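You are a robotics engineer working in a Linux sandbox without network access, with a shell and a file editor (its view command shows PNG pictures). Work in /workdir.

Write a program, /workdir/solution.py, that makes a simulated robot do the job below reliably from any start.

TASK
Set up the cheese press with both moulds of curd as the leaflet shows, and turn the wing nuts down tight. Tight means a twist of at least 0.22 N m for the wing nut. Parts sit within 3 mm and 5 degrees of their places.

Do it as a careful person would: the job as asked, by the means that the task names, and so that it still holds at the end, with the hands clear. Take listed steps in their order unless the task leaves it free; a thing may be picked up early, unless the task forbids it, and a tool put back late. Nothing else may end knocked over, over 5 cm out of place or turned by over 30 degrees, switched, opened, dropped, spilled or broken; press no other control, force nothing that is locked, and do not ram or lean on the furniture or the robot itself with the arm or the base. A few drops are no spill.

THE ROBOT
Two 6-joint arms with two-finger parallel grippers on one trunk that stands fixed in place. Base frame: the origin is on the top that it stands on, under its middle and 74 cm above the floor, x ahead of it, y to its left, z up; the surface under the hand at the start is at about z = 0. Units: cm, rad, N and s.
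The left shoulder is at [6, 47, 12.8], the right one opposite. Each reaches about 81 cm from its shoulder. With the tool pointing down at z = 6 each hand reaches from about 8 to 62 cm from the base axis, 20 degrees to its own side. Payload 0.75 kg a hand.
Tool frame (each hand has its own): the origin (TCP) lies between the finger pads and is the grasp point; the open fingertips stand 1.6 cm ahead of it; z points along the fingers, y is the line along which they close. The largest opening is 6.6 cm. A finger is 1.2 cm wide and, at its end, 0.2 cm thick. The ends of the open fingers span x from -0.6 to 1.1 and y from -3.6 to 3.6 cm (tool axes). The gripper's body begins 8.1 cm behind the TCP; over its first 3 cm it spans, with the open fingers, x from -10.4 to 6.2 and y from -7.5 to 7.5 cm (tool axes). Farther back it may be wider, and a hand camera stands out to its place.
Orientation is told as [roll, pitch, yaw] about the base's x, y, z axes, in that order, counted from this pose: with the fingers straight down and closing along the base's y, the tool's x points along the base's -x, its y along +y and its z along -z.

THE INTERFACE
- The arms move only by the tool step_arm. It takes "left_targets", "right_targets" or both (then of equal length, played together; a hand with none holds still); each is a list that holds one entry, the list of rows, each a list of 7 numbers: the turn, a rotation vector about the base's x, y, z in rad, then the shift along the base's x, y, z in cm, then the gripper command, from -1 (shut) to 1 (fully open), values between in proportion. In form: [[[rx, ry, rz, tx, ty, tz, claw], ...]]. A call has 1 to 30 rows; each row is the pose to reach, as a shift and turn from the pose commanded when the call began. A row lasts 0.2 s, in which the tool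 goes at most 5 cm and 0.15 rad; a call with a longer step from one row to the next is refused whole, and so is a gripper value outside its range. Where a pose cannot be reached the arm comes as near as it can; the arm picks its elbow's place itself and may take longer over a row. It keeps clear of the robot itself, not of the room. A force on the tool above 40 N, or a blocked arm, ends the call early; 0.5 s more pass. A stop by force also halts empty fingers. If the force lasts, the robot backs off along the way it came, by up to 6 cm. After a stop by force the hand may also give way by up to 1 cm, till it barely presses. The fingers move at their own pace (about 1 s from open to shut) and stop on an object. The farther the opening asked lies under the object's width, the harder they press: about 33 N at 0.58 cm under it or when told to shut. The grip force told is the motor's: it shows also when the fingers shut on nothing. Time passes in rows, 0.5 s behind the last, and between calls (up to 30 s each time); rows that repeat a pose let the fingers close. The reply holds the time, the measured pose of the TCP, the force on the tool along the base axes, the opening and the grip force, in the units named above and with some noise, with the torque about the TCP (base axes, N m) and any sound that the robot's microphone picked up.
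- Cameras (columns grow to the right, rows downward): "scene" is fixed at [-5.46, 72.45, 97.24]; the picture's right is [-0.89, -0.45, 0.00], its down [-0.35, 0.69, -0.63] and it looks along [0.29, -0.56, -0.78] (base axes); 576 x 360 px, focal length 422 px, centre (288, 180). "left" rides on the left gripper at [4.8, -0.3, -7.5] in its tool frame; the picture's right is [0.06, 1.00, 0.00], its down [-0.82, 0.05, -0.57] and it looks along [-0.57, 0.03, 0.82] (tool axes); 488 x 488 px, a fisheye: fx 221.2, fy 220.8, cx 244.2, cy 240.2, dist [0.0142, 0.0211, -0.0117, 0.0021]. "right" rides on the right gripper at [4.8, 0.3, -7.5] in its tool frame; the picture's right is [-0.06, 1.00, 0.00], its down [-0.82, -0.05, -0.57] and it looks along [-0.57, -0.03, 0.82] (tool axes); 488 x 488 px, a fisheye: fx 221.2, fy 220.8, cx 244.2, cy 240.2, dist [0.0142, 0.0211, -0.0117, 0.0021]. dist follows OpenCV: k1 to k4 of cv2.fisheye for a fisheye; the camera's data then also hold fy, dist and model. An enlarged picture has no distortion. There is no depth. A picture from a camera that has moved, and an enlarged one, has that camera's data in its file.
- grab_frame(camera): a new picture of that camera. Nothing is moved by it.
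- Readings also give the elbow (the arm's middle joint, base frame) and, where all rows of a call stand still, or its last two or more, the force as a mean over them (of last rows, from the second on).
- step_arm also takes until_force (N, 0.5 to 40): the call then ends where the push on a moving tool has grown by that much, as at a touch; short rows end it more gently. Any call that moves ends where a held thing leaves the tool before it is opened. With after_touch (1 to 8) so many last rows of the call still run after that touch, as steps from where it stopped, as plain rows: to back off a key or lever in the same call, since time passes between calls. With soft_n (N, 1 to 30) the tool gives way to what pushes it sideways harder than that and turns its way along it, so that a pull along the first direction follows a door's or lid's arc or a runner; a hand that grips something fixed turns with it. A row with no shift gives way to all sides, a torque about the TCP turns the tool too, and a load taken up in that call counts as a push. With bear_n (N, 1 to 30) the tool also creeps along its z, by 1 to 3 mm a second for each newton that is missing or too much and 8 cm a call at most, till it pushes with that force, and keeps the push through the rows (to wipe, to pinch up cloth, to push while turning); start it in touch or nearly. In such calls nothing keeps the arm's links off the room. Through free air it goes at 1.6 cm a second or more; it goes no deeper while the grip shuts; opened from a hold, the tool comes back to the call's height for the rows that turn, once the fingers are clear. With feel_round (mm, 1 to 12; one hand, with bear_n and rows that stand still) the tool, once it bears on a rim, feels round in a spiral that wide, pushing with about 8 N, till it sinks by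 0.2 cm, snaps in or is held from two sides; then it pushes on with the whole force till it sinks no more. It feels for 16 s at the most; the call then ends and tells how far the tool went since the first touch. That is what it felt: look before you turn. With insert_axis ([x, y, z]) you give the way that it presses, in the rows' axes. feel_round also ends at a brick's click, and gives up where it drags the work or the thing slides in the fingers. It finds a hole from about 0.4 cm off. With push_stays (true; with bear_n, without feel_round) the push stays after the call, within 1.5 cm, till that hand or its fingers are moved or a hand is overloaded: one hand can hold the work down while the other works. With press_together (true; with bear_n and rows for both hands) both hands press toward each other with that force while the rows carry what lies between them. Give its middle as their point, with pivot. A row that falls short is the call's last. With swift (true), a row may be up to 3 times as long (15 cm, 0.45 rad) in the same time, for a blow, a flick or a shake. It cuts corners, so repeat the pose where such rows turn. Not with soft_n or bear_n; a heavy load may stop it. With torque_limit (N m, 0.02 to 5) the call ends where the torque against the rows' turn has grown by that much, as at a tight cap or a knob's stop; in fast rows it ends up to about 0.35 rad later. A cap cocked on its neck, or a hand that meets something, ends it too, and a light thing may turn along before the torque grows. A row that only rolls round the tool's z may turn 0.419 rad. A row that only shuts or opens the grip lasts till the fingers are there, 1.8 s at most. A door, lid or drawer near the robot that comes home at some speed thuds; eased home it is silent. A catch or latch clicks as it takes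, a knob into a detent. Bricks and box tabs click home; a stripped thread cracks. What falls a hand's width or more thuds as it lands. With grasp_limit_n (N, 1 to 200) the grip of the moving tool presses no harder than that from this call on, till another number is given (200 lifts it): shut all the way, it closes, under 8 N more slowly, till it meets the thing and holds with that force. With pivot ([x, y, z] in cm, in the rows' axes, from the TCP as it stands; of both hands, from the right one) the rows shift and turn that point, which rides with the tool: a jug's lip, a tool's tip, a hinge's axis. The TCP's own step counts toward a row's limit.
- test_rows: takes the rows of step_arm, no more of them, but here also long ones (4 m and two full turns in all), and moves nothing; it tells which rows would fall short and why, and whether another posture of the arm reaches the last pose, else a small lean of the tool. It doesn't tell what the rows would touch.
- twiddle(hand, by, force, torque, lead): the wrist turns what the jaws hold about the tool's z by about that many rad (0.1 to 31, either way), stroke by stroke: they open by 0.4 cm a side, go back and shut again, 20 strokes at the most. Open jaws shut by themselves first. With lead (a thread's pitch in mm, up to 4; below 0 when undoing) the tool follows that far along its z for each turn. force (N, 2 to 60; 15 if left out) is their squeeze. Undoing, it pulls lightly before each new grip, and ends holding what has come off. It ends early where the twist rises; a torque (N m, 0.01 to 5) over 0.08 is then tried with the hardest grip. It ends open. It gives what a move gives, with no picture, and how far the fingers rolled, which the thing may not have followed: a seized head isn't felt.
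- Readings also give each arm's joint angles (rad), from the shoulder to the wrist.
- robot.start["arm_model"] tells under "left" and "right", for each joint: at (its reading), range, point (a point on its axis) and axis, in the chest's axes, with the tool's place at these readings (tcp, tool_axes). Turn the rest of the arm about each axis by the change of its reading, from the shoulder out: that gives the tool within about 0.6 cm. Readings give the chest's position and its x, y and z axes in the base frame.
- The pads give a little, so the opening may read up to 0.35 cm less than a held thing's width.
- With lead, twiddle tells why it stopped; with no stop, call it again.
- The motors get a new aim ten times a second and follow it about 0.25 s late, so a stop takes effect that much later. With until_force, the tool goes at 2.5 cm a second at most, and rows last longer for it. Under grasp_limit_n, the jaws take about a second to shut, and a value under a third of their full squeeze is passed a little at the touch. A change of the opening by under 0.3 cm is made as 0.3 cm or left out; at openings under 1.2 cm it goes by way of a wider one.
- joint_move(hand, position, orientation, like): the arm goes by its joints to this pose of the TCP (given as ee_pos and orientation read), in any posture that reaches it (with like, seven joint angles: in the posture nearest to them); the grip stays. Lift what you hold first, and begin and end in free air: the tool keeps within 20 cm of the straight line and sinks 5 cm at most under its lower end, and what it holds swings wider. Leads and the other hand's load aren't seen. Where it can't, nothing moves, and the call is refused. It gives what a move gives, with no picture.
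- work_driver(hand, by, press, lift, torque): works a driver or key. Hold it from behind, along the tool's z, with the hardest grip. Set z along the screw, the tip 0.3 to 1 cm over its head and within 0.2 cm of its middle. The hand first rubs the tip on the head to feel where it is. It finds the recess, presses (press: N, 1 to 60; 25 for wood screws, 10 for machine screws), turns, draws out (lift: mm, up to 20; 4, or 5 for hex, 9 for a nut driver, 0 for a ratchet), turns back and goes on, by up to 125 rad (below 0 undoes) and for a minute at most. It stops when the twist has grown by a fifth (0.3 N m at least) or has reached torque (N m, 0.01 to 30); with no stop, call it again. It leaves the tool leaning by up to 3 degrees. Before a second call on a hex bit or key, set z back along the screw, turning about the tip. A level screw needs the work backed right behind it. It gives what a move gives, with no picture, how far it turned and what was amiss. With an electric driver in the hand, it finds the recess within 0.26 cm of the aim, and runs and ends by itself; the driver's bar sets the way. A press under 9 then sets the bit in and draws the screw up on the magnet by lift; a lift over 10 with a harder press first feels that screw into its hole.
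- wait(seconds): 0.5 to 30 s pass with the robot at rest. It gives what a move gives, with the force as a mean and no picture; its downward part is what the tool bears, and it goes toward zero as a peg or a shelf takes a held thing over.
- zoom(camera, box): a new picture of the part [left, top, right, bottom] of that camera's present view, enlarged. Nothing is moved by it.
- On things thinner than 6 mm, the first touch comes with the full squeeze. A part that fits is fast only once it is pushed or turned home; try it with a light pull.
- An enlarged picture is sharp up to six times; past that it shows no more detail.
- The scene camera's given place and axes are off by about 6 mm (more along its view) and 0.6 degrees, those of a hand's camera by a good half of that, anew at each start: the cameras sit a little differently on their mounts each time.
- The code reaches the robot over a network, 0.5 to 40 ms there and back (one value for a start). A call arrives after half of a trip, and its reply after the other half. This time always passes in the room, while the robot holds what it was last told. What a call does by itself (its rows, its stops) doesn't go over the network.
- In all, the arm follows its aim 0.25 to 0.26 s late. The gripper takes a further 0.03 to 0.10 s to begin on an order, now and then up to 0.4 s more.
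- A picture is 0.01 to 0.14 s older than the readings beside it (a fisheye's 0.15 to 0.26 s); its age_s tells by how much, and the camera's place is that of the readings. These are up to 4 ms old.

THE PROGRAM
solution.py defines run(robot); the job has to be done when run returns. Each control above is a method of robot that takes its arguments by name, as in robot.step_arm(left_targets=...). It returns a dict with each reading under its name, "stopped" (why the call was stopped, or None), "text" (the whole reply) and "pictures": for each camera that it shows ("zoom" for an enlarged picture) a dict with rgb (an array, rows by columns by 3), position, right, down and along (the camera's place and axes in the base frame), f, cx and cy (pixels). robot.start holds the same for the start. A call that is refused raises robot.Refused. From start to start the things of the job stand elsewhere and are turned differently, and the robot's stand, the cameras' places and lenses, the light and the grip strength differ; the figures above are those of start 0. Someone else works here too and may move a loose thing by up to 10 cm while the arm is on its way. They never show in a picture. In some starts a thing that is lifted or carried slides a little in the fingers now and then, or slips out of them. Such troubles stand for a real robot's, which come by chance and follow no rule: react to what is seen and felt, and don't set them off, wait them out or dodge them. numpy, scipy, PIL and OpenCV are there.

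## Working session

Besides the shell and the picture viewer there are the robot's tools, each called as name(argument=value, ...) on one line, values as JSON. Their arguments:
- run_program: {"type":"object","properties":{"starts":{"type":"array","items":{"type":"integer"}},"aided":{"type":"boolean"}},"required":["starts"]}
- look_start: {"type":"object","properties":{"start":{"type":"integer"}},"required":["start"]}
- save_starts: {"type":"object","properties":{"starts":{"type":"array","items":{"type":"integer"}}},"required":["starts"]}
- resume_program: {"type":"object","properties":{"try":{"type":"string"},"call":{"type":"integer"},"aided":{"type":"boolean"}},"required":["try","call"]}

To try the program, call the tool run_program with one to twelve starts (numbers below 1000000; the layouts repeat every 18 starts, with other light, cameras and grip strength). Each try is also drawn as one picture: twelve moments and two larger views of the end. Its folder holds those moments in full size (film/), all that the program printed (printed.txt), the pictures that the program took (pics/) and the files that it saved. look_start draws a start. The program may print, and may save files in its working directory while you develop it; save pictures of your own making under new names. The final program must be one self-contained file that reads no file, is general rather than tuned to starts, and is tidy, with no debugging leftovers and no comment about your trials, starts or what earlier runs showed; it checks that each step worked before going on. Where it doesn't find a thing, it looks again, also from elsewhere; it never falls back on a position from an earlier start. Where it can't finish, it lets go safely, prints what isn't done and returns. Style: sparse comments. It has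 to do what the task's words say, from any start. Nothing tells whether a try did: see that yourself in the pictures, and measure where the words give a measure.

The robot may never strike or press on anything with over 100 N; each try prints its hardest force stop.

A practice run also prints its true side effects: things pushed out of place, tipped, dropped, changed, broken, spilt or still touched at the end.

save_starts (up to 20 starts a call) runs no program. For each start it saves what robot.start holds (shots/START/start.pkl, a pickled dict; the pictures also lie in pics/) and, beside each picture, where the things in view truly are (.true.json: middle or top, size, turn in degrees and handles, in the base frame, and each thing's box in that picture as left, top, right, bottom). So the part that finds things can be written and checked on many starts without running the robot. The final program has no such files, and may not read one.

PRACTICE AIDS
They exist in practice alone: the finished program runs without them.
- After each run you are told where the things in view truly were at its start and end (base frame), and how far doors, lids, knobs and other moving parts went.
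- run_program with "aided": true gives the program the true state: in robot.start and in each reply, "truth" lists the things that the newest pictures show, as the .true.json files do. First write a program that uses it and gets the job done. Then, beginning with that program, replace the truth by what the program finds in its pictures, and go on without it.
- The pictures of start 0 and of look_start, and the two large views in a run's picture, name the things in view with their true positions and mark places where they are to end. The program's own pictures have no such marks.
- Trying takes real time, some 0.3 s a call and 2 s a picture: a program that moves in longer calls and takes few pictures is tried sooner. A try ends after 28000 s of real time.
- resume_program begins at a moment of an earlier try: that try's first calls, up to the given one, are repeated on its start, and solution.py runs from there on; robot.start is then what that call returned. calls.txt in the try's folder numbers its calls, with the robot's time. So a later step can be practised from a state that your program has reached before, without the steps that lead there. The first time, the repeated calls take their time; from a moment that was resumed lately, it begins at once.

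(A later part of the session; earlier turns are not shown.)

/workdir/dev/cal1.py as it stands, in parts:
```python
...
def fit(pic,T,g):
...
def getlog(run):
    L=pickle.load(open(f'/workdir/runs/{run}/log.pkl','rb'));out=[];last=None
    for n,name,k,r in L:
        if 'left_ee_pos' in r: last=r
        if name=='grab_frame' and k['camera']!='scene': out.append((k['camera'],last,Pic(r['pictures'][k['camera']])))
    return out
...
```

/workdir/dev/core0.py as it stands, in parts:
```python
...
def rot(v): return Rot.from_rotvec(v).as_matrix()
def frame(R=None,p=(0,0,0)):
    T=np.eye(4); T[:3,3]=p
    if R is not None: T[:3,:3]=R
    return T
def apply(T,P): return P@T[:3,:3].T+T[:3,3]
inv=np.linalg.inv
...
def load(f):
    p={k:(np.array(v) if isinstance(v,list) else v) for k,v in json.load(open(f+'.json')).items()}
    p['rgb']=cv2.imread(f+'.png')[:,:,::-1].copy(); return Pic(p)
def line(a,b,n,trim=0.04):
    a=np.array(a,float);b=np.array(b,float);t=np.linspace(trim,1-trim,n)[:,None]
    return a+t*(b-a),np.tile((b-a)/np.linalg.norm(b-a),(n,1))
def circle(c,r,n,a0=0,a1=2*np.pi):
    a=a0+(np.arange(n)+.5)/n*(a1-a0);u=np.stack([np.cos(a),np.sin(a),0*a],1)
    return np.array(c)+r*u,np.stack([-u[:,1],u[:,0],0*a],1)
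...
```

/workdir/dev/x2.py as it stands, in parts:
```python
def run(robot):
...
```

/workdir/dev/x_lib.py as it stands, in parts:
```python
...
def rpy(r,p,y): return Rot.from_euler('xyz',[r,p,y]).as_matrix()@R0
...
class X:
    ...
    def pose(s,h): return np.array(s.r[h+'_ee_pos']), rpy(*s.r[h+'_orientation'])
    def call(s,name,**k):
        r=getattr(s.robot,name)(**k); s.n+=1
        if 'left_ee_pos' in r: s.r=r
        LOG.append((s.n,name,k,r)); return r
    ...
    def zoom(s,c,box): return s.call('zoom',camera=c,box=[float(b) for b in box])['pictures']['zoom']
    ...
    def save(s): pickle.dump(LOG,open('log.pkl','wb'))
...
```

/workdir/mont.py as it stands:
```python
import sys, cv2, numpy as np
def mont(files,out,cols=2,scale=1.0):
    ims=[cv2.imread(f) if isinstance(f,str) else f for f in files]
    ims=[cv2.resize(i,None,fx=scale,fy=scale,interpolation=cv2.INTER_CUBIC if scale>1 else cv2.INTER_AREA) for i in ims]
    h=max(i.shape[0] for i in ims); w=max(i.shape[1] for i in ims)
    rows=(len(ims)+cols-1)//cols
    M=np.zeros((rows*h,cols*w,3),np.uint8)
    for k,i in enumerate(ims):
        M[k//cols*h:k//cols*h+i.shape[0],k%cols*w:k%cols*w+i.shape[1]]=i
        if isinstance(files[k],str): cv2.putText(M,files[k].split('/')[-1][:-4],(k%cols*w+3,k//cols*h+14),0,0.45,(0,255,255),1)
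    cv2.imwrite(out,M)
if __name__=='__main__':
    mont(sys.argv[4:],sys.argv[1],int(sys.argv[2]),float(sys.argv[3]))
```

View /workdir/tmp/a.png

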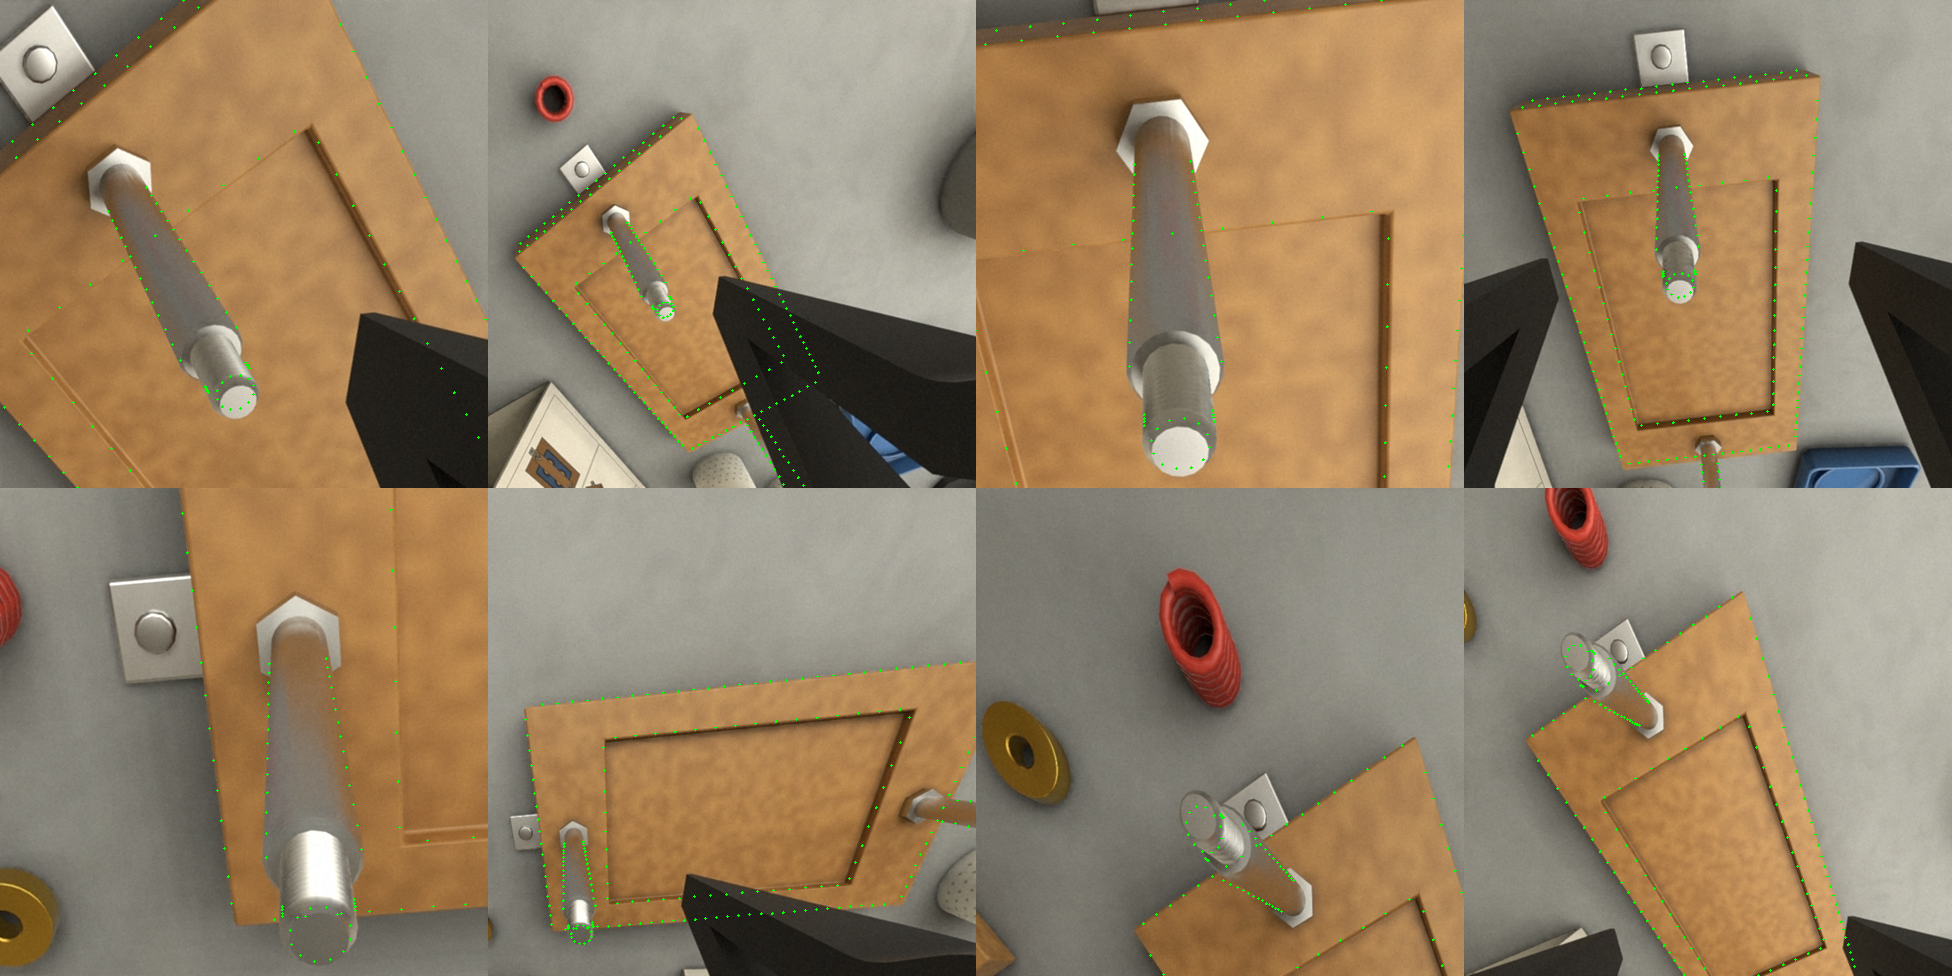

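```bash
cd /workdir; cat > dev/cal3.py <<'E'
import sys; sys.path[:0]=['/workdir','/workdir/dev']
from cal1 import *
G=dict(w=7.01,l=13,h=1.95,rw=5.16,rl=8.65,ry=10.83,rr=0.58,zs=13.7,sr=.395,zt=15.6,tr=.29)
for run in('004_start7','004_start25','004_start43'):
    D=getlog(run)[:52];out=[]
    for h,r,pic in D:
        T0=inv(frame(None,[25.3,-5.2,0]))@pic.T
        T,ok,uv=fit(pic,T0,G)
        out.append((h,r,pic.T,T,ok.sum()))
    pickle.dump(out,open(f'/workdir/tmp/{run}.pkl','wb'))
E
python3 dev/cal3.py; cat > dev/cal4.py <<'E'
import sys; sys.path[:0]=['/workdir','/workdir/dev']
from core0 import *
from scipy.optimize import least_squares
np.set_printoptions(precision=2,suppress=True,linewidth=200)
AM=pickle.load(open('/workdir/shots/7/start.pkl','rb'))['arm_model']
J=[0,1,3,4,5,6]
def fk(h,q,full=False):
    m=AM[h];T=frame(None,[0,0,12.8]);ax=[];pt=[];Ts=[]
    for j,a in zip(J,q):
        p=np.array(m['point'][j]);w=np.array(m['axis'][j]);w/=np.linalg.norm(w)
        ax.append(T[:3,:3]@w);pt.append(apply(T,p))
        R=rot(w*(a-m['at'][j]));T=T@frame(R,p-R@p)
    T=T@frame(np.array(m['tool_axes']).T,m['tcp'])
    return (T,np.array(ax),np.array(pt)) if full else T
R0=np.diag([-1.,1.,-1.])
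def tool(h,r): return frame(Rot.from_euler('xyz',r[h+'_orientation']).as_matrix()@R0,r[h+'_ee_pos'])
def diff(A,B): return np.r_[np.degrees(Rot.from_matrix(A[:3,:3]@B[:3,:3].T).as_rotvec()),A[:3,3]-B[:3,3]]
def st(x): return frame(rot(x[:3]),x[3:])
if __name__=='__main__':
  for run in('004_start7','004_start25','004_start43'):
    O=pickle.load(open(f'/workdir/tmp/{run}.pkl','rb'))
    for h in('right','left'):
        o=[a for a in O if a[0]==h and a[4]>135]
        Q=np.array([np.array(a[1][h+'_joint angles'])[J] for a in o])
        print(run,h,len(o),'fk vs read',np.abs([diff(fk(h,q),tool(h,a[1])) for q,a in zip(Q,o)]).max(0), 'cam',np.mean([(inv(tool(h,a[1]))@a[2])[:3,3] for a in o],0),np.std([(inv(tool(h,a[1]))@a[2])[:3,3] for a in o],0))
        def res(x):
            out=[]
            for q,a in zip(Q,o):
                Tc=fk(h,q+np.radians(x[:6]))@st(np.r_[np.radians(x[6:9]),x[9:12]])@inv(fk(h,q))@a[2]
                out.append(diff(frame(rot([0,0,np.radians(x[14])]),[25.3+x[12],-5.2+x[13],x[15]])@a[3],Tc))
            return np.r_[(np.array(out)*[1,1,1,3,3,3]).ravel(),x[:6]/30,x[6:9]/3,x[9:12]/3,x[14]*3,x[15]]
        r=least_squares(res,np.zeros(16),loss='soft_l1',f_scale=.3)
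        E=r.fun[:6*len(o)].reshape(-1,6)/[1,1,1,3,3,3]
        print('  off',r.x[:6],'mount',r.x[6:12],'press',r.x[12:],'\n  rms',E.std(0))
        if run=='004_start7' and h=='right': print(np.c_[E,Q])
E
python3 dev/cal4.py
```

```text
004_start7 right 26 fk vs read [0.16 0.11 0.16 0.06 0.04 0.07] cam [ 4.77  0.32 -7.46] [0.04 0.02 0.01]
  off [-1.5   0.38 -1.16  4.35  1.58 -0.61] mount [ 0.23 -0.31 -0.01 -0.11  0.02  0.79] press [-0.49  0.66  0.    0.27] 
  rms [0.26 0.23 0.07 0.08 0.1  0.18]
[[ 0.22 -0.05 -0.17 -0.04 -0.04 -0.11  0.84 -0.26  1.96  0.01  1.45 -1.26]
 [-0.1   0.09  0.07  0.11  0.07 -0.    1.23  0.12  1.32 -0.01  1.72  0.24]
 [ 0.28  0.1   0.02  0.06 -0.12 -0.02  1.13  0.31  1.05 -0.01  1.79  0.55]
 [-0.18 -0.24 -0.02 -0.12  0.09  0.07  1.21  0.46  0.94 -0.01  1.73  0.83]
 [-0.4   0.   -0.02 -0.01  0.05  0.2   1.15 -0.19  1.83  0.02  1.51  0.05]
 [-0.16 -0.06 -0.05 -0.1   0.16  0.06  0.6  -0.01  1.51  0.    1.64 -0.13]
 [ 0.28 -0.35  0.13 -0.17 -0.15  0.    1.29  0.46  0.74 -0.    1.93 -0.05]
 [-0.3  -0.02 -0.1   0.01  0.11  0.16  1.29 -0.12  1.6   0.    1.66 -0.32]
 [ 0.22  0.56 -0.09  0.12 -0.08 -0.26  0.87  0.17  1.44  0.01  1.54 -0.96]
 [ 0.18  0.02  0.1   0.06 -0.09 -0.08  1.08  0.15  1.31 -0.02  1.73  0.98]
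 [ 0.32  0.22 -0.08  0.01 -0.07 -0.24  0.85  0.1   1.33  0.01  1.7   0.87]
 [-0.18  0.09  0.12  0.05  0.17  0.07  1.02  0.56  0.89  0.03  1.73 -1.  ]
 [ 0.2   0.21  0.    0.07 -0.07 -0.08  0.75  0.01  1.55 -0.02  1.6   0.64]
 [-0.38 -0.05 -0.07  0.01  0.11  0.2   1.35 -0.17  1.68  0.02  1.66 -0.93]
 [ 0.34 -0.24  0.12 -0.09 -0.2   0.    1.3   0.33  1.07  0.    1.74 -0.86]
 [-0.16  0.28  0.03  0.1   0.17  0.04  0.93  0.42  0.95 -0.02  1.81  1.33]
 [ 0.59  0.37 -0.02  0.11 -0.07 -0.55  0.77 -0.12  1.58  0.01  1.72 -1.08]
 [ 0.27  0.01 -0.05 -0.   -0.07  0.01  1.09  0.47  0.81 -0.02  1.89  0.8 ]
 [-0.36  0.06  0.03  0.11  0.12  0.14  1.31  0.14  1.45  0.02  1.57 -0.53]
 [-0.2  -0.24  0.03 -0.04 -0.01 -0.03  1.31  0.12  1.57 -0.02  1.47  0.66]
 [-0.01 -0.25 -0.   -0.12 -0.01  0.03  1.24  0.52  0.76  0.01  1.85  0.35]
 [ 0.02  0.09  0.03  0.05 -0.01 -0.    0.89  0.09  1.47  0.02  1.61 -1.05]
 [ 0.19 -0.03 -0.01 -0.04 -0.04 -0.16  0.89 -0.1   1.72 -0.02  1.52 -0.12]
 [ 0.17 -0.49 -0.05 -0.07  0.01 -0.45  1.07 -0.45  2.07 -0.02  1.52  0.69]
 [-0.08 -0.29  0.04 -0.1   0.03  0.03  1.38  0.25  1.18  0.01  1.74 -0.55]
 [-0.11 -0.11 -0.   -0.03  0.02  0.09  1.35  0.13  1.44  0.    1.58 -0.47]]
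004_start7 left 25 fk vs read [0.16 0.14 0.16 0.07 0.05 0.06] cam [ 4.8  -0.25 -7.43] [0.04 0.02 0.01]
  off [-1.08  0.48 -0.84  2.59 -1.37 -0.27] mount [-0.01 -0.02  0.    0.08 -0.01  0.07] press [ 0.84 -0.15  0.   -0.02] 
  rms [0.18 0.34 0.08 0.17 0.09 0.15]
004_start25 right 24 fk vs read [0.18 0.11 0.15 0.05 0.05 0.06] cam [ 4.83  0.32 -7.46] [0.03 0.04 0.01]
  off [-1.34  0.37 -0.72  4.32  1.19 -0.59] mount [ 0.06 -0.37 -0.01 -0.17 -0.19  0.62] press [-0.56  0.61 -0.    0.12] 
  rms [0.21 0.17 0.06 0.06 0.09 0.14]
004_start25 left 26 fk vs read [0.13 0.11 0.13 0.04 0.05 0.05] cam [ 4.83 -0.28 -7.44] [0.03 0.03 0.02]
  off [-1.09  0.44 -0.43  2.68 -1.67 -0.32] mount [-0.11 -0.09  0.    0.03 -0.26  0.42] press [ 0.75 -0.1   0.    0.06] 
  rms [0.19 0.23 0.06 0.11 0.09 0.13]
004_start43 right 24 fk vs read [0.15 0.11 0.12 0.06 0.06 0.07] cam [ 4.83  0.26 -7.46] [0.04 0.03 0.02]
  off [-1.34  0.92 -0.88  4.14  0.88 -0.  ] mount [ 0.11  0.1  -0.    0.25  0.08  0.17] press [-0.28  0.75  0.    0.11] 
  rms [0.29 0.26 0.08 0.08 0.07 0.21]
004_start43 left 25 fk vs read [0.15 0.12 0.14 0.07 0.04 0.07] cam [ 4.81 -0.32 -7.44] [0.03 0.04 0.01]
  off [-0.86  0.9  -0.62  2.53 -1.95 -0.09] mount [-0.15 -0.07  0.   -0.01  0.38  0.1 ] press [ 0.66 -0.35 -0.    0.03] 
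  rms [0.19 0.14 0.06 0.06 0.07 0.09]
```

```bash
cd /workdir; cat > dev/cal5.py <<'E'
import sys; sys.path[:0]=['/workdir','/workdir/dev']
from cal4 import *
def grav(h,q):
    T,ax,pt=fk(h,q,True)
    ms=[(1,(pt[1]+pt[2])/2,0.6),(2,(pt[2]+pt[4])/2,.9),(4,(pt[4]+pt[5])/2,.4),(5,(pt[5]+T[:3,3])/2,.6)]
    return np.array([sum(m*ax[j]@np.cross(c-pt[j],[0,0,-.0981]) for k,c,m in ms if k>=j) for j in range(6)])
for run in('004_start7','004_start25','004_start43'):
    O=pickle.load(open(f'/workdir/tmp/{run}.pkl','rb'))
    for h in('right','left'):
        o=[a for a in O if a[0]==h]
        Q=np.array([np.array(a[1][h+'_joint angles'])[J] for a in o]);S=np.tanh(np.diff(Q,axis=0,prepend=Q[:1])/.03)
        F=np.array([fk(h,q,True)[1]@np.array(a[1][h+'_torque'])+np.cross(fk(h,q,True)[1],fk(h,q)[:3,3]-fk(h,q,True)[2])@np.array(a[1][h+'_wrist_force'])/100 for q,a in zip(Q,o)])
        k=[i for i,a in enumerate(o) if a[4]>135 and i>0];o=[o[i] for i in k];Q=Q[k];S=S[k];F=F[k]
        Gv=np.array([grav(h,q) for q in Q]);Gv-=Gv.mean(0)
        for name,useS,useG,SS in(('sag',0,1,S),('dir',1,0,S),('force',1,0,F),('both',1,1,S)):
            def res(x):
                out=[]
                for q,a,s,g in zip(Q,o,SS,Gv):
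                    Tc=fk(h,q+np.radians(x[:6]+useS*x[16:22]*s+useG*x[22:28]*g))@st(np.r_[np.radians(x[6:9]),x[9:12]])@inv(fk(h,q))@a[2]
                    out.append(diff(frame(rot([0,0,np.radians(x[14])]),[25.3+x[12],-5.2+x[13],x[15]])@a[3],Tc))
                return np.r_[(np.array(out)*[1,1,1,3,3,3]).ravel(),x[:6]/30,x[6:9]/3,x[9:12]/3,x[14]*3,x[15],x[16:]/3]
            r=least_squares(res,np.zeros(28),loss='soft_l1',f_scale=.3,max_nfev=15)
            E=r.fun[:6*len(o)].reshape(-1,6)/[1,1,1,3,3,3]
            print(run[4:],h,name,'off',r.x[:6],'S',r.x[16:22],'G',r.x[23:25],'rms',E.std(0))
E
python3 dev/cal5.py
```

```text
start7 right sag off [-1.52  0.63 -1.3   4.31  1.51 -0.64] S [ 0.  0. -0.  0.  0.  0.] G [-0.05  0.14] rms [0.26 0.23 0.07 0.08 0.1  0.18]
start7 right dir off [-1.5   0.5  -1.28  4.31  1.6  -0.62] S [ 0.03 -0.06 -0.02 -0.   -0.03 -0.02] G [0. 0.] rms [0.26 0.23 0.06 0.08 0.1  0.18]
start7 right force off [-1.51  0.6  -1.45  4.31  1.69 -0.63] S [ 0.04 -0.02 -0.06  0.17  0.04  0.2 ] G [0. 0.] rms [0.25 0.23 0.06 0.08 0.1  0.18]
start7 right both off [-1.51  0.58 -1.31  4.31  1.58 -0.63] S [ 0.02 -0.02 -0.01 -0.   -0.02 -0.02] G [-0.03  0.11] rms [0.26 0.23 0.06 0.08 0.1  0.18]
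start7 left sag off [-1.11  0.55 -0.87  2.6  -1.39 -0.3 ] S [ 0. -0. -0. -0. -0. -0.] G [-0.01  0.09] rms [0.18 0.34 0.08 0.17 0.09 0.15]
start7 left dir off [-1.08  0.4  -0.86  2.61 -1.23 -0.26] S [ 0.03  0.02  0.   -0.07 -0.02 -0.03] G [0. 0.] rms [0.18 0.34 0.09 0.18 0.09 0.15]
start7 left force off [-1.1   0.37 -0.77  2.59 -1.32 -0.29] S [ 0.1  -0.04  0.06 -0.23 -0.07 -0.03] G [0. 0.] rms [0.18 0.34 0.08 0.17 0.09 0.15]
start7 left both off [-1.09  0.48 -0.88  2.6  -1.29 -0.28] S [ 0.03  0.03  0.   -0.07 -0.01 -0.03] G [-0.02  0.11] rms [0.18 0.34 0.09 0.18 0.09 0.15]
start25 right sag off [-1.39  0.49 -0.74  4.32  1.12 -0.65] S [ 0. -0. -0. -0. -0. -0.] G [-0.04  0.03] rms [0.22 0.16 0.06 0.06 0.09 0.13]
start25 right dir off [-1.34  0.33 -0.64  4.32  1.16 -0.6 ] S [ 0.02 -0.04 -0.04  0.   -0.04 -0.01] G [0. 0.] rms [0.22 0.17 0.06 0.06 0.08 0.13]
start25 right force off [-1.37  0.47 -0.7   4.33  1.11 -0.63] S [ 0.05 -0.14  0.02  0.18 -0.02 -0.01] G [0. 0.] rms [0.21 0.17 0.07 0.06 0.09 0.13]
start25 right both off [-1.37  0.43 -0.7   4.27  1.15 -0.64] S [ 0.01  0.   -0.03 -0.01 -0.02 -0.01] G [-0.05  0.07] rms [0.22 0.16 0.06 0.06 0.09 0.13]
start25 left sag off [-1.1   0.47 -0.51  2.67 -1.62 -0.34] S [ 0.  0.  0. -0. -0.  0.] G [-0.01 -0.03] rms [0.2  0.24 0.06 0.11 0.09 0.13]
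start25 left dir off [-1.1   0.43 -0.46  2.67 -1.61 -0.34] S [-0.01 -0.   -0.03 -0.05  0.01  0.  ] G [0. 0.] rms [0.2  0.23 0.06 0.11 0.09 0.13]
start25 left force off [-1.09  0.31 -0.41  2.67 -1.56 -0.32] S [-0.05 -0.07  0.07  0.02 -0.08 -0.01] G [0. 0.] rms [0.2  0.24 0.06 0.11 0.09 0.13]
start25 left both off [-1.11  0.51 -0.47  2.67 -1.68 -0.35] S [-0.01  0.01 -0.02 -0.05  0.02  0.01] G [-0.02  0.03] rms [0.2  0.23 0.06 0.11 0.09 0.13]
start43 right sag off [-1.42  1.23 -0.96  4.1   0.72 -0.1 ] S [-0.  0.  0.  0. -0. -0.] G [-0.08  0.35] rms [0.31 0.24 0.08 0.07 0.08 0.2 ]
start43 right dir off [-1.36  1.1  -0.93  4.1   0.77 -0.04] S [ 0.03 -0.05  0.02  0.02  0.01  0.  ] G [0. 0.] rms [0.29 0.26 0.08 0.07 0.07 0.21]
start43 right force off [-1.37  1.19 -1.03  4.09  0.8  -0.06] S [ 0.25 -0.11 -0.04 -0.84  0.04 -0.1 ] G [0. 0.] rms [0.28 0.23 0.07 0.07 0.07 0.21]
start43 right both off [-1.44  1.22 -0.98  4.1   0.75 -0.12] S [0.02 0.05 0.03 0.01 0.05 0.  ] G [-0.11  0.48] rms [0.3  0.24 0.08 0.07 0.07 0.19]
start43 left sag off [-0.88  0.84 -0.67  2.55 -1.83 -0.11] S [-0. -0.  0.  0.  0.  0.] G [0.03 0.14] rms [0.2  0.14 0.05 0.06 0.07 0.09]
start43 left dir off [-0.89  0.91 -0.69  2.55 -1.88 -0.11] S [-0.01  0.02  0.01 -0.01 -0.01  0.03] G [0. 0.] rms [0.2  0.14 0.05 0.06 0.07 0.09]
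start43 left force off [-0.86  0.8  -0.57  2.53 -1.88 -0.09] S [ 0.01 -0.07  0.07 -0.02 -0.12 -0.15] G [0. 0.] rms [0.19 0.13 0.06 0.06 0.07 0.09]
start43 left both off [-0.88  0.85 -0.7   2.55 -1.81 -0.1 ] S [-0.    0.    0.   -0.01 -0.01  0.02] G [0.02 0.12] rms [0.2  0.14 0.05 0.06 0.07 0.09]
```

```bash
cd /workdir; cat > dev/x_kin.py <<'E'
JJ=[0,1,3,4,5,6]
def rot(v): return Rot.from_rotvec(v).as_matrix()
def frame(R=None,p=(0,0,0)):
    T=np.eye(4); T[:3,3]=p
    if R is not None: T[:3,:3]=R
    return T
class Kin:
    def __init__(s,m): s.m=m
    def fk(s,q):
        m=s.m;T=frame(None,[0,0,12.8]);ax=[];pt=[]
        for j,a in zip(JJ,q):
            p=np.array(m['point'][j]);w=np.array(m['axis'][j]);w/=np.linalg.norm(w)
            ax.append(T[:3,:3]@w);pt.append(T[:3,:3]@p+T[:3,3])
            R=rot(w*(a-m['at'][j]));T=T@frame(R,p-R@p)
        T=T@frame(Rot.from_matrix(np.array(m['tool_axes']).T).as_matrix(),m['tcp']);ax=np.array(ax)
        return T,np.r_[ax.T,np.cross(ax,T[:3,3]-np.array(pt)).T]
    def ik(s,T,q):
        q=np.array(q,float)
        for i in range(12):
            A,J=s.fk(q);q+=np.clip(np.linalg.solve(J,delta(T,A)),-.4,.4)
        return q
def delta(A,B): return np.r_[Rot.from_matrix(A[:3,:3]@B[:3,:3].T).as_rotvec(),A[:3,3]-B[:3,3]]
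E
cat > dev/x3.py <<'E'
def run(robot):
    x=X(robot);out=[]
    for h,sg in (('right',-1),('left',1)):
        K=Kin(robot.start['arm_model'][h])
        def read():
            p,R=x.pose(h);return K.ik(frame(R,p),np.array(x.r[h+'_joint angles'])[JJ])
        cmd=[read()]
        def to(q,n=1,hold=0,tag='',**k):
            A=K.fk(cmd[0])[0]
            rows=[[*map(float,delta(K.fk(cmd[0]+(q-cmd[0])*i/n)[0],A)),x.grip[h]] for i in range(1,n+1)]
            x.call('step_arm',**{h+'_targets':[rows+[rows[-1]]*hold]},**k);cmd[0]=q.copy()
            out.append((h,tag,x.r['time_s'],q.copy(),read(),x.r[h+'_wrist_force'],x.r[h+'_torque']))
        C=np.array([25,-5.2])
        for g in (1,.5,0,-.5,-.85,1):
            x.grip[h]=g
            if g==1: to(K.ik(frame(rpy(0,0,-sg*1.0),[18,C[1]+sg*24,26]),cmd[0]),n=14,tag='go')
            else: to(cmd[0],tag='grip')
            x.call('wait',seconds=.5);x.zoom(h,[134,130,354,350]);x.pic(h)
        for (dx,dy,z,yaw,ro,pi) in ((0,10,24,1.2,0,0),(-5,8,24,1.2,.45,0),(5,5,24,1.2,-.2,.45),(-3,12,24,1.2,0,-.4),(0,6,24,2.4,0,0),(0,6,24,0.1,0,0),(-8,4,21,.7,0,-.3),(2,20,21,1.5,.1,0),(0,8,21,2.0,0,.35),(-2,14,29,.8,-.3,.2)):
            to(K.ik(frame(rpy(ro,pi,-sg*yaw),[C[0]+dx,C[1]+sg*dy,z]),cmd[0]),n=16,hold=2,tag='go');x.pic(h)
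        q0=K.ik(frame(rpy(0,0,-sg*1.2),[25,sg*4,21]),cmd[0]);to(q0,n=14,tag='go')
        for i in range(4): to(q0,hold=4,tag='rest')
        if h=='right':
          for st in (1,-1,1):
            for i in range(10): to(cmd[0]+st*np.array([.002,.002,.004,.004,.004,.005]),tag='stair')
          for st in (-1,1,-1,1):
            to(cmd[0]+st*np.array([.02,.02,.04,.04,.04,.05]),n=2,tag='jump');to(cmd[0],tag='rest')
          for rep in range(3):
            to(cmd[0]+np.array([.03,-.03,.04,-.04,.04,.05])*(1 if rep%2 else -1),n=2,tag='jump')
            A=K.fk(cmd[0])[0];amp=np.array([.012,.012,.02,.02,.025,.03])
            rows=[[*map(float,delta(K.fk(cmd[0]+amp*(1-i//2/14)*(-1)**(i//2))[0],A)),x.grip[h]] for i in range(28)]+[[0.]*6+[x.grip[h]]]
            x.call('step_arm',**{h+'_targets':[rows]});out.append((h,'dither',x.r['time_s'],cmd[0].copy(),read(),x.r[h+'_wrist_force'],x.r[h+'_torque']))
        to(K.ik(frame(rpy(0,0,0),[28,sg*44,30]),cmd[0]),n=16,tag='go')
    pickle.dump(out,open('fr.pkl','wb'));x.save()
E
cat dev/x_lib.py dev/x_kin.py dev/x3.py > solution.py
```

```text
(no output)
```

run_program(starts=[7,61,4])

```text
start 7: the program ran to its end; ended at 192 s after 144 calls; force stops 0; side effects: none; picture: runs/005_start7/film.png
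truly, at the start (base frame, cm): whey pan middle [12.8, 19.7, 1.2], turned -97.0 degrees; press bar middle [40.4, -33.0, 1.0], turned -90.0 degrees; cheese mould middle [31.5, 15.5, 2.6], turned -113.0 degrees; follower middle [29.7, 33.1, 2.0], turned -93.0 degrees; press spring middle [15.1, -26.5, 1.5], turned -66.0 degrees; spring collar middle [21.2, -35.6, 0.5], turned -96.0 degrees; cheese mould middle [26.4, 24.8, 2.6], turned -71.0 degrees; follower middle [21.9, 38.0, 2.0], turned -72.0 degrees; press spring middle [24.0, -23.4, 1.5], turned -84.0 degrees; spring collar middle [32.2, -24.4, 0.5], turned -123.0 degrees; wing nut middle [7.2, -32.6, 1.3], turned -87.0 degrees; wing nut middle [34.0, -46.6, 1.3], turned -94.0 degrees; leaflet middle [49.0, 13.3, 13.3], turned -94.0 degrees; water jug middle [63.0, -55.0, 10.5], turned -75.0 degrees
truly, at the end (base frame, cm): whey pan middle [12.8, 19.7, 1.2], turned -97.0 degrees; press bar middle [40.4, -33.0, 1.0], turned -90.0 degrees; cheese mould middle [31.5, 15.5, 2.6], turned -113.0 degrees; follower middle [29.7, 33.1, 2.0], turned -93.0 degrees; press spring middle [15.1, -26.5, 1.5], turned -66.0 degrees; spring collar middle [21.2, -35.6, 0.5], turned -96.0 degrees; cheese mould middle [26.4, 24.8, 2.6], turned -71.0 degrees; follower middle [21.9, 38.0, 2.0], turned -72.0 degrees; press spring middle [24.0, -23.4, 1.5], turned -84.0 degrees; spring collar middle [32.2, -24.4, 0.5], turned -123.0 degrees; wing nut middle [7.2, -32.6, 1.3], turned -87.0 degrees; wing nut middle [34.0, -46.6, 1.3], turned -94.0 degrees; water jug middle [63.0, -55.0, 10.5], turned -75.0 degrees

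start 61: the program ran to its end; ended at 192 s after 144 calls; force stops 0; side effects: none; picture: runs/005_start61/film.png
truly, at the start (base frame, cm): whey pan middle [12.8, 19.7, 1.2], turned -97.0 degrees; press bar middle [40.4, -33.0, 1.0], turned -90.0 degrees; cheese mould middle [31.5, 15.5, 2.6], turned -113.0 degrees; follower middle [29.7, 33.1, 2.0], turned -93.0 degrees; press spring middle [15.1, -26.5, 1.5], turned -66.0 degrees; spring collar middle [21.2, -35.6, 0.5], turned -96.0 degrees; cheese mould middle [26.4, 24.8, 2.6], turned -71.0 degrees; follower middle [21.9, 38.0, 2.0], turned -72.0 degrees; press spring middle [24.0, -23.4, 1.5], turned -84.0 degrees; spring collar middle [32.2, -24.4, 0.5], turned -123.0 degrees; wing nut middle [7.2, -32.6, 1.3], turned -87.0 degrees; wing nut middle [34.0, -46.6, 1.3], turned -94.0 degrees; leaflet middle [49.0, 13.3, 13.3], turned -94.0 degrees; water jug middle [63.0, -55.0, 10.5], turned -75.0 degrees
truly, at the end (base frame, cm): whey pan middle [12.8, 19.7, 1.2], turned -97.0 degrees; press bar middle [40.4, -33.0, 1.0], turned -90.0 degrees; cheese mould middle [31.5, 15.5, 2.6], turned -113.0 degrees; follower middle [29.7, 33.1, 2.0], turned -93.0 degrees; press spring middle [15.1, -26.5, 1.5], turned -66.0 degrees; spring collar middle [21.2, -35.6, 0.5], turned -96.0 degrees; cheese mould middle [26.4, 24.8, 2.6], turned -71.0 degrees; follower middle [21.9, 38.0, 2.0], turned -72.0 degrees; press spring middle [24.0, -23.4, 1.5], turned -84.0 degrees; spring collar middle [32.2, -24.4, 0.5], turned -123.0 degrees; wing nut middle [7.2, -32.6, 1.3], turned -87.0 degrees; wing nut middle [34.0, -46.6, 1.3], turned -94.0 degrees; water jug middle [63.0, -55.0, 10.5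], turned -75.0 degrees

start 4: the program ran to its end; ended at 195 s after 144 calls; force stops 0; side effects: none; picture: runs/005_start4/film.png
truly, at the start (base frame, cm): whey pan middle [21.4, 22.6, 1.2], turned -84.0 degrees; press bar middle [36.4, -33.2, 1.0], turned -79.0 degrees; cheese mould middle [32.2, 16.1, 2.6], turned -91.0 degrees; follower middle [31.8, 33.9, 2.0], turned -83.0 degrees; press spring middle [8.9, -22.1, 1.5], turned -69.0 degrees; spring collar middle [18.2, -32.3, 0.5], turned -71.0 degrees; cheese mould middle [32.0, 25.0, 2.6], turned -90.0 degrees; follower middle [21.8, 39.2, 2.0], turned -93.0 degrees; press spring middle [21.0, -25.2, 1.5], turned -120.0 degrees; spring collar middle [29.1, -31.4, 0.5], turned -79.0 degrees; wing nut middle [9.3, -30.9, 1.3], turned -76.0 degrees; wing nut middle [23.2, -43.4, 1.3], turned -76.0 degrees; leaflet middle [48.4, 31.5, 13.3], turned -96.0 degrees; water jug middle [63.0, -55.0, 10.5], turned -75.0 degrees
truly, at the end (base frame, cm): whey pan middle [21.4, 22.6, 1.2], turned -84.0 degrees; press bar middle [36.4, -33.2, 1.0], turned -79.0 degrees; cheese mould middle [32.2, 16.1, 2.6], turned -91.0 degrees; follower middle [31.8, 33.9, 2.0], turned -83.0 degrees; press spring middle [8.9, -22.1, 1.5], turned -69.0 degrees; spring collar middle [18.2, -32.3, 0.5], turned -71.0 degrees; cheese mould middle [32.0, 25.0, 2.6], turned -90.0 degrees; follower middle [21.8, 39.2, 2.0], turned -93.0 degrees; press spring middle [21.0, -25.2, 1.5], turned -120.0 degrees; spring collar middle [29.1, -31.4, 0.5], turned -79.0 degrees; wing nut middle [9.3, -30.9, 1.3], turned -76.0 degrees; wing nut middle [23.2, -43.4, 1.3], turned -76.0 degrees; leaflet middle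 [48.4, 31.5, 13.3], turned -96.0 degrees; water jug middle [63.0, -55.0, 10.5], turned -75.0 degrees
```

```bash
cd /workdir; python3 - <<'E'
import pickle,numpy as np,matplotlib
matplotlib.use('Agg')
import matplotlib.pyplot as plt
np.set_printoptions(precision=1,suppress=True,linewidth=200)
fig,ax=plt.subplots(6,3,figsize=(18,12))
for c,s in enumerate((7,61,4)):
    o=pickle.load(open(f'runs/005_start{s}/fr.pkl','rb'))
    if s==7:
      for a in o:
        if a[1] in('go',): print(a[0],a[1],(a[3]-a[4])*1000,a[5])
    o=[a for a in o if a[0]=='right' and a[1] not in('go','grip')]
    C=np.array([a[3] for a in o]);Q=np.array([a[4] for a in o])
    for j in range(6): ax[j,c].plot((C[:,j]-C[0,j])*1e3,'.-');ax[j,c].plot((Q[:,j]-C[0,j])*1e3,'.-');ax[j,c].plot((C[:,j]-Q[:,j])*1e3,'.-');ax[j,c].grid()
plt.tight_layout();plt.savefig('tmp/a.png',dpi=90)
E
```

```text
Traceback (most recent call last):
  File "<stdin>", line 1, in <module>
ModuleNotFoundError: No module named 'matplotlib'
```

```bash
cd /workdir; cat > plot.py <<'E'
import numpy as np, cv2
def plot(series,w=600,h=170,title=''):
    im=np.full((h,w,3),255,np.uint8);lo=min(np.min(s) for s in series);hi=max(np.max(s) for s in series)+1e-9
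    n=max(len(s) for s in series)
    Y=lambda v:int(h-8-(v-lo)/(hi-lo)*(h-16))
    cv2.line(im,(0,Y(0)),(w,Y(0)),(200,200,200))
    for s,c in zip(series,((255,0,0),(0,120,255),(0,150,0),(0,0,0),(200,0,200))):
        P=np.array([(int(5+i*(w-10)/max(n-1,1)),Y(v)) for i,v in enumerate(s)])
        cv2.polylines(im,[P],False,c,1,cv2.LINE_AA)
        for p in P: cv2.circle(im,tuple(p),2,c,-1)
    cv2.putText(im,f'{title} {lo:.2f}..{hi:.2f}',(3,12),0,.45,(0,0,0));cv2.rectangle(im,(0,0),(w-1,h-1),(0,0,0));return im
E
python3 - <<'E'
import pickle,numpy as np
from plot import plot
from mont import mont
np.set_printoptions(precision=1,suppress=True,linewidth=200)
ims={}
for c,s in enumerate((7,61,4)):
    o=pickle.load(open(f'runs/005_start{s}/fr.pkl','rb'))
    if s==7:
      for a in o:
        if a[1] in('go',): print(a[0],a[1],(a[3]-a[4])*1000,a[5])
    o=[a for a in o if a[0]=='right' and a[1] not in('go','grip')]
    C=np.array([a[3] for a in o]);Q=np.array([a[4] for a in o])
    for j in range(6): ims[j,c]=plot([(C[:,j]-C[0,j])*1e3,(Q[:,j]-C[0,j])*1e3,(C[:,j]-Q[:,j])*1e3],title=f'J{j+1}')
mont([ims[k] for k in sorted(ims)],'tmp/a.png',3)
E
```

```text
right go [10.8 -3.1  2.9 -4.1  3.1  5.3] [0.4, 1.1, 1.3]
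right go [ 1.  -1.3  0.9  0.   0.4  1. ] [0.6, 0.4, 0.3]
right go [  6.6   7.4 -17.5  -2.5   0.6  -6.5] [-1.1, -2.0, -1.3]
right go [-5.   2.9 -5.2  3.6  9.2 -4.6] [0.4, 0.3, 0.6]
right go [  22.    72.4 -128.2  -80.1   82.7  -14.1] [-1.1, -3.2, -0.3]
right go [ 30.7  27.4 -54.5 -71.8  48.8  91.2] [1.3, 1.8, 1.2]
right go [ 33.8  -6.4 -13.6 -67.7 -27.9  41.7] [-1.8, -3.1, -1.2]
right go [-10.1  38.3 -82.6  22.6  81.8  19.7] [1.3, 1.9, 2.0]
right go [-11.2  34.4 -77.3  12.1  81.4  -2.8] [0.5, 3.0, 1.0]
right go [ 32.2   8.7 -28.9 -63.3  14.2  61.1] [1.4, 3.0, 0.5]
right go [ 27.2  15.4 -31.2 -63.9   4.6  31.8] [-1.7, -3.6, -0.5]
right go [ -2.4  30.8 -63.2 -31.   58.7  23.2] [0.2, 0.5, -1.3]
right go [   8.9   52.3 -108.   -42.1   80.4   33.3] [-2.6, -3.6, -1.9]
right go [ 29.2  36.2 -28.5 -35.7  39.8  61.9] [2.1, 0.8, 1.2]
left go [ 4.6 -9.9  9.8 -2.8 -4.5 -2.7] [1.1, -2.8, 0.6]
left go [ 2.7 -7.2  5.7 -0.8 -3.5 -1.4] [-0.4, -1.6, 0.6]
left go [ -4.8   1.9 -17.2  -2.5   3.2  -4.2] [-2.6, 4.9, -2.0]
left go [  9.6   7.2 -23.5 -12.2  13.   11.4] [-0.2, 3.9, -2.4]
left go [-201.3  419.5 -438.6  404.4  423.8   73.8] [-1.2, 2.4, 0.5]
left go [ -321.4  1477.4 -2941.    697.   1680.7  -728.3] [1.1, -3.3, 1.5]
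left go [   33.    756.1 -1335.8  -333.4   986.9   -56. ] [-2.5, 4.3, -2.6]
left go [-285.6  296.1 -563.6  604.   364.2  387.2] [0.6, -0.1, -0.3]
left go [ -254.4  1061.8 -2173.9   477.3  1190.2  -288.7] [-0.5, -4.7, 1.3]
left go [  -45.5  1629.4 -2979.6  -399.   1828.6    72.4] [0.6, -3.5, 1.1]
left go [   41.1   678.1 -1081.2  -467.2   789.5   128.8] [-1.1, 3.6, -3.1]
left go [ -250.7   996.1 -1726.1   743.6  1100.5   726.6] [1.5, 0.3, -1.9]
left go [ -137.7  1175.7 -2104.9   123.9  1444.8   200.6] [0.8, 0.3, 1.4]
left go [ -599.2  1829.2 -3172.9   397.3  1722.   -102.8] [1.3, 0.5, 1.3]
```

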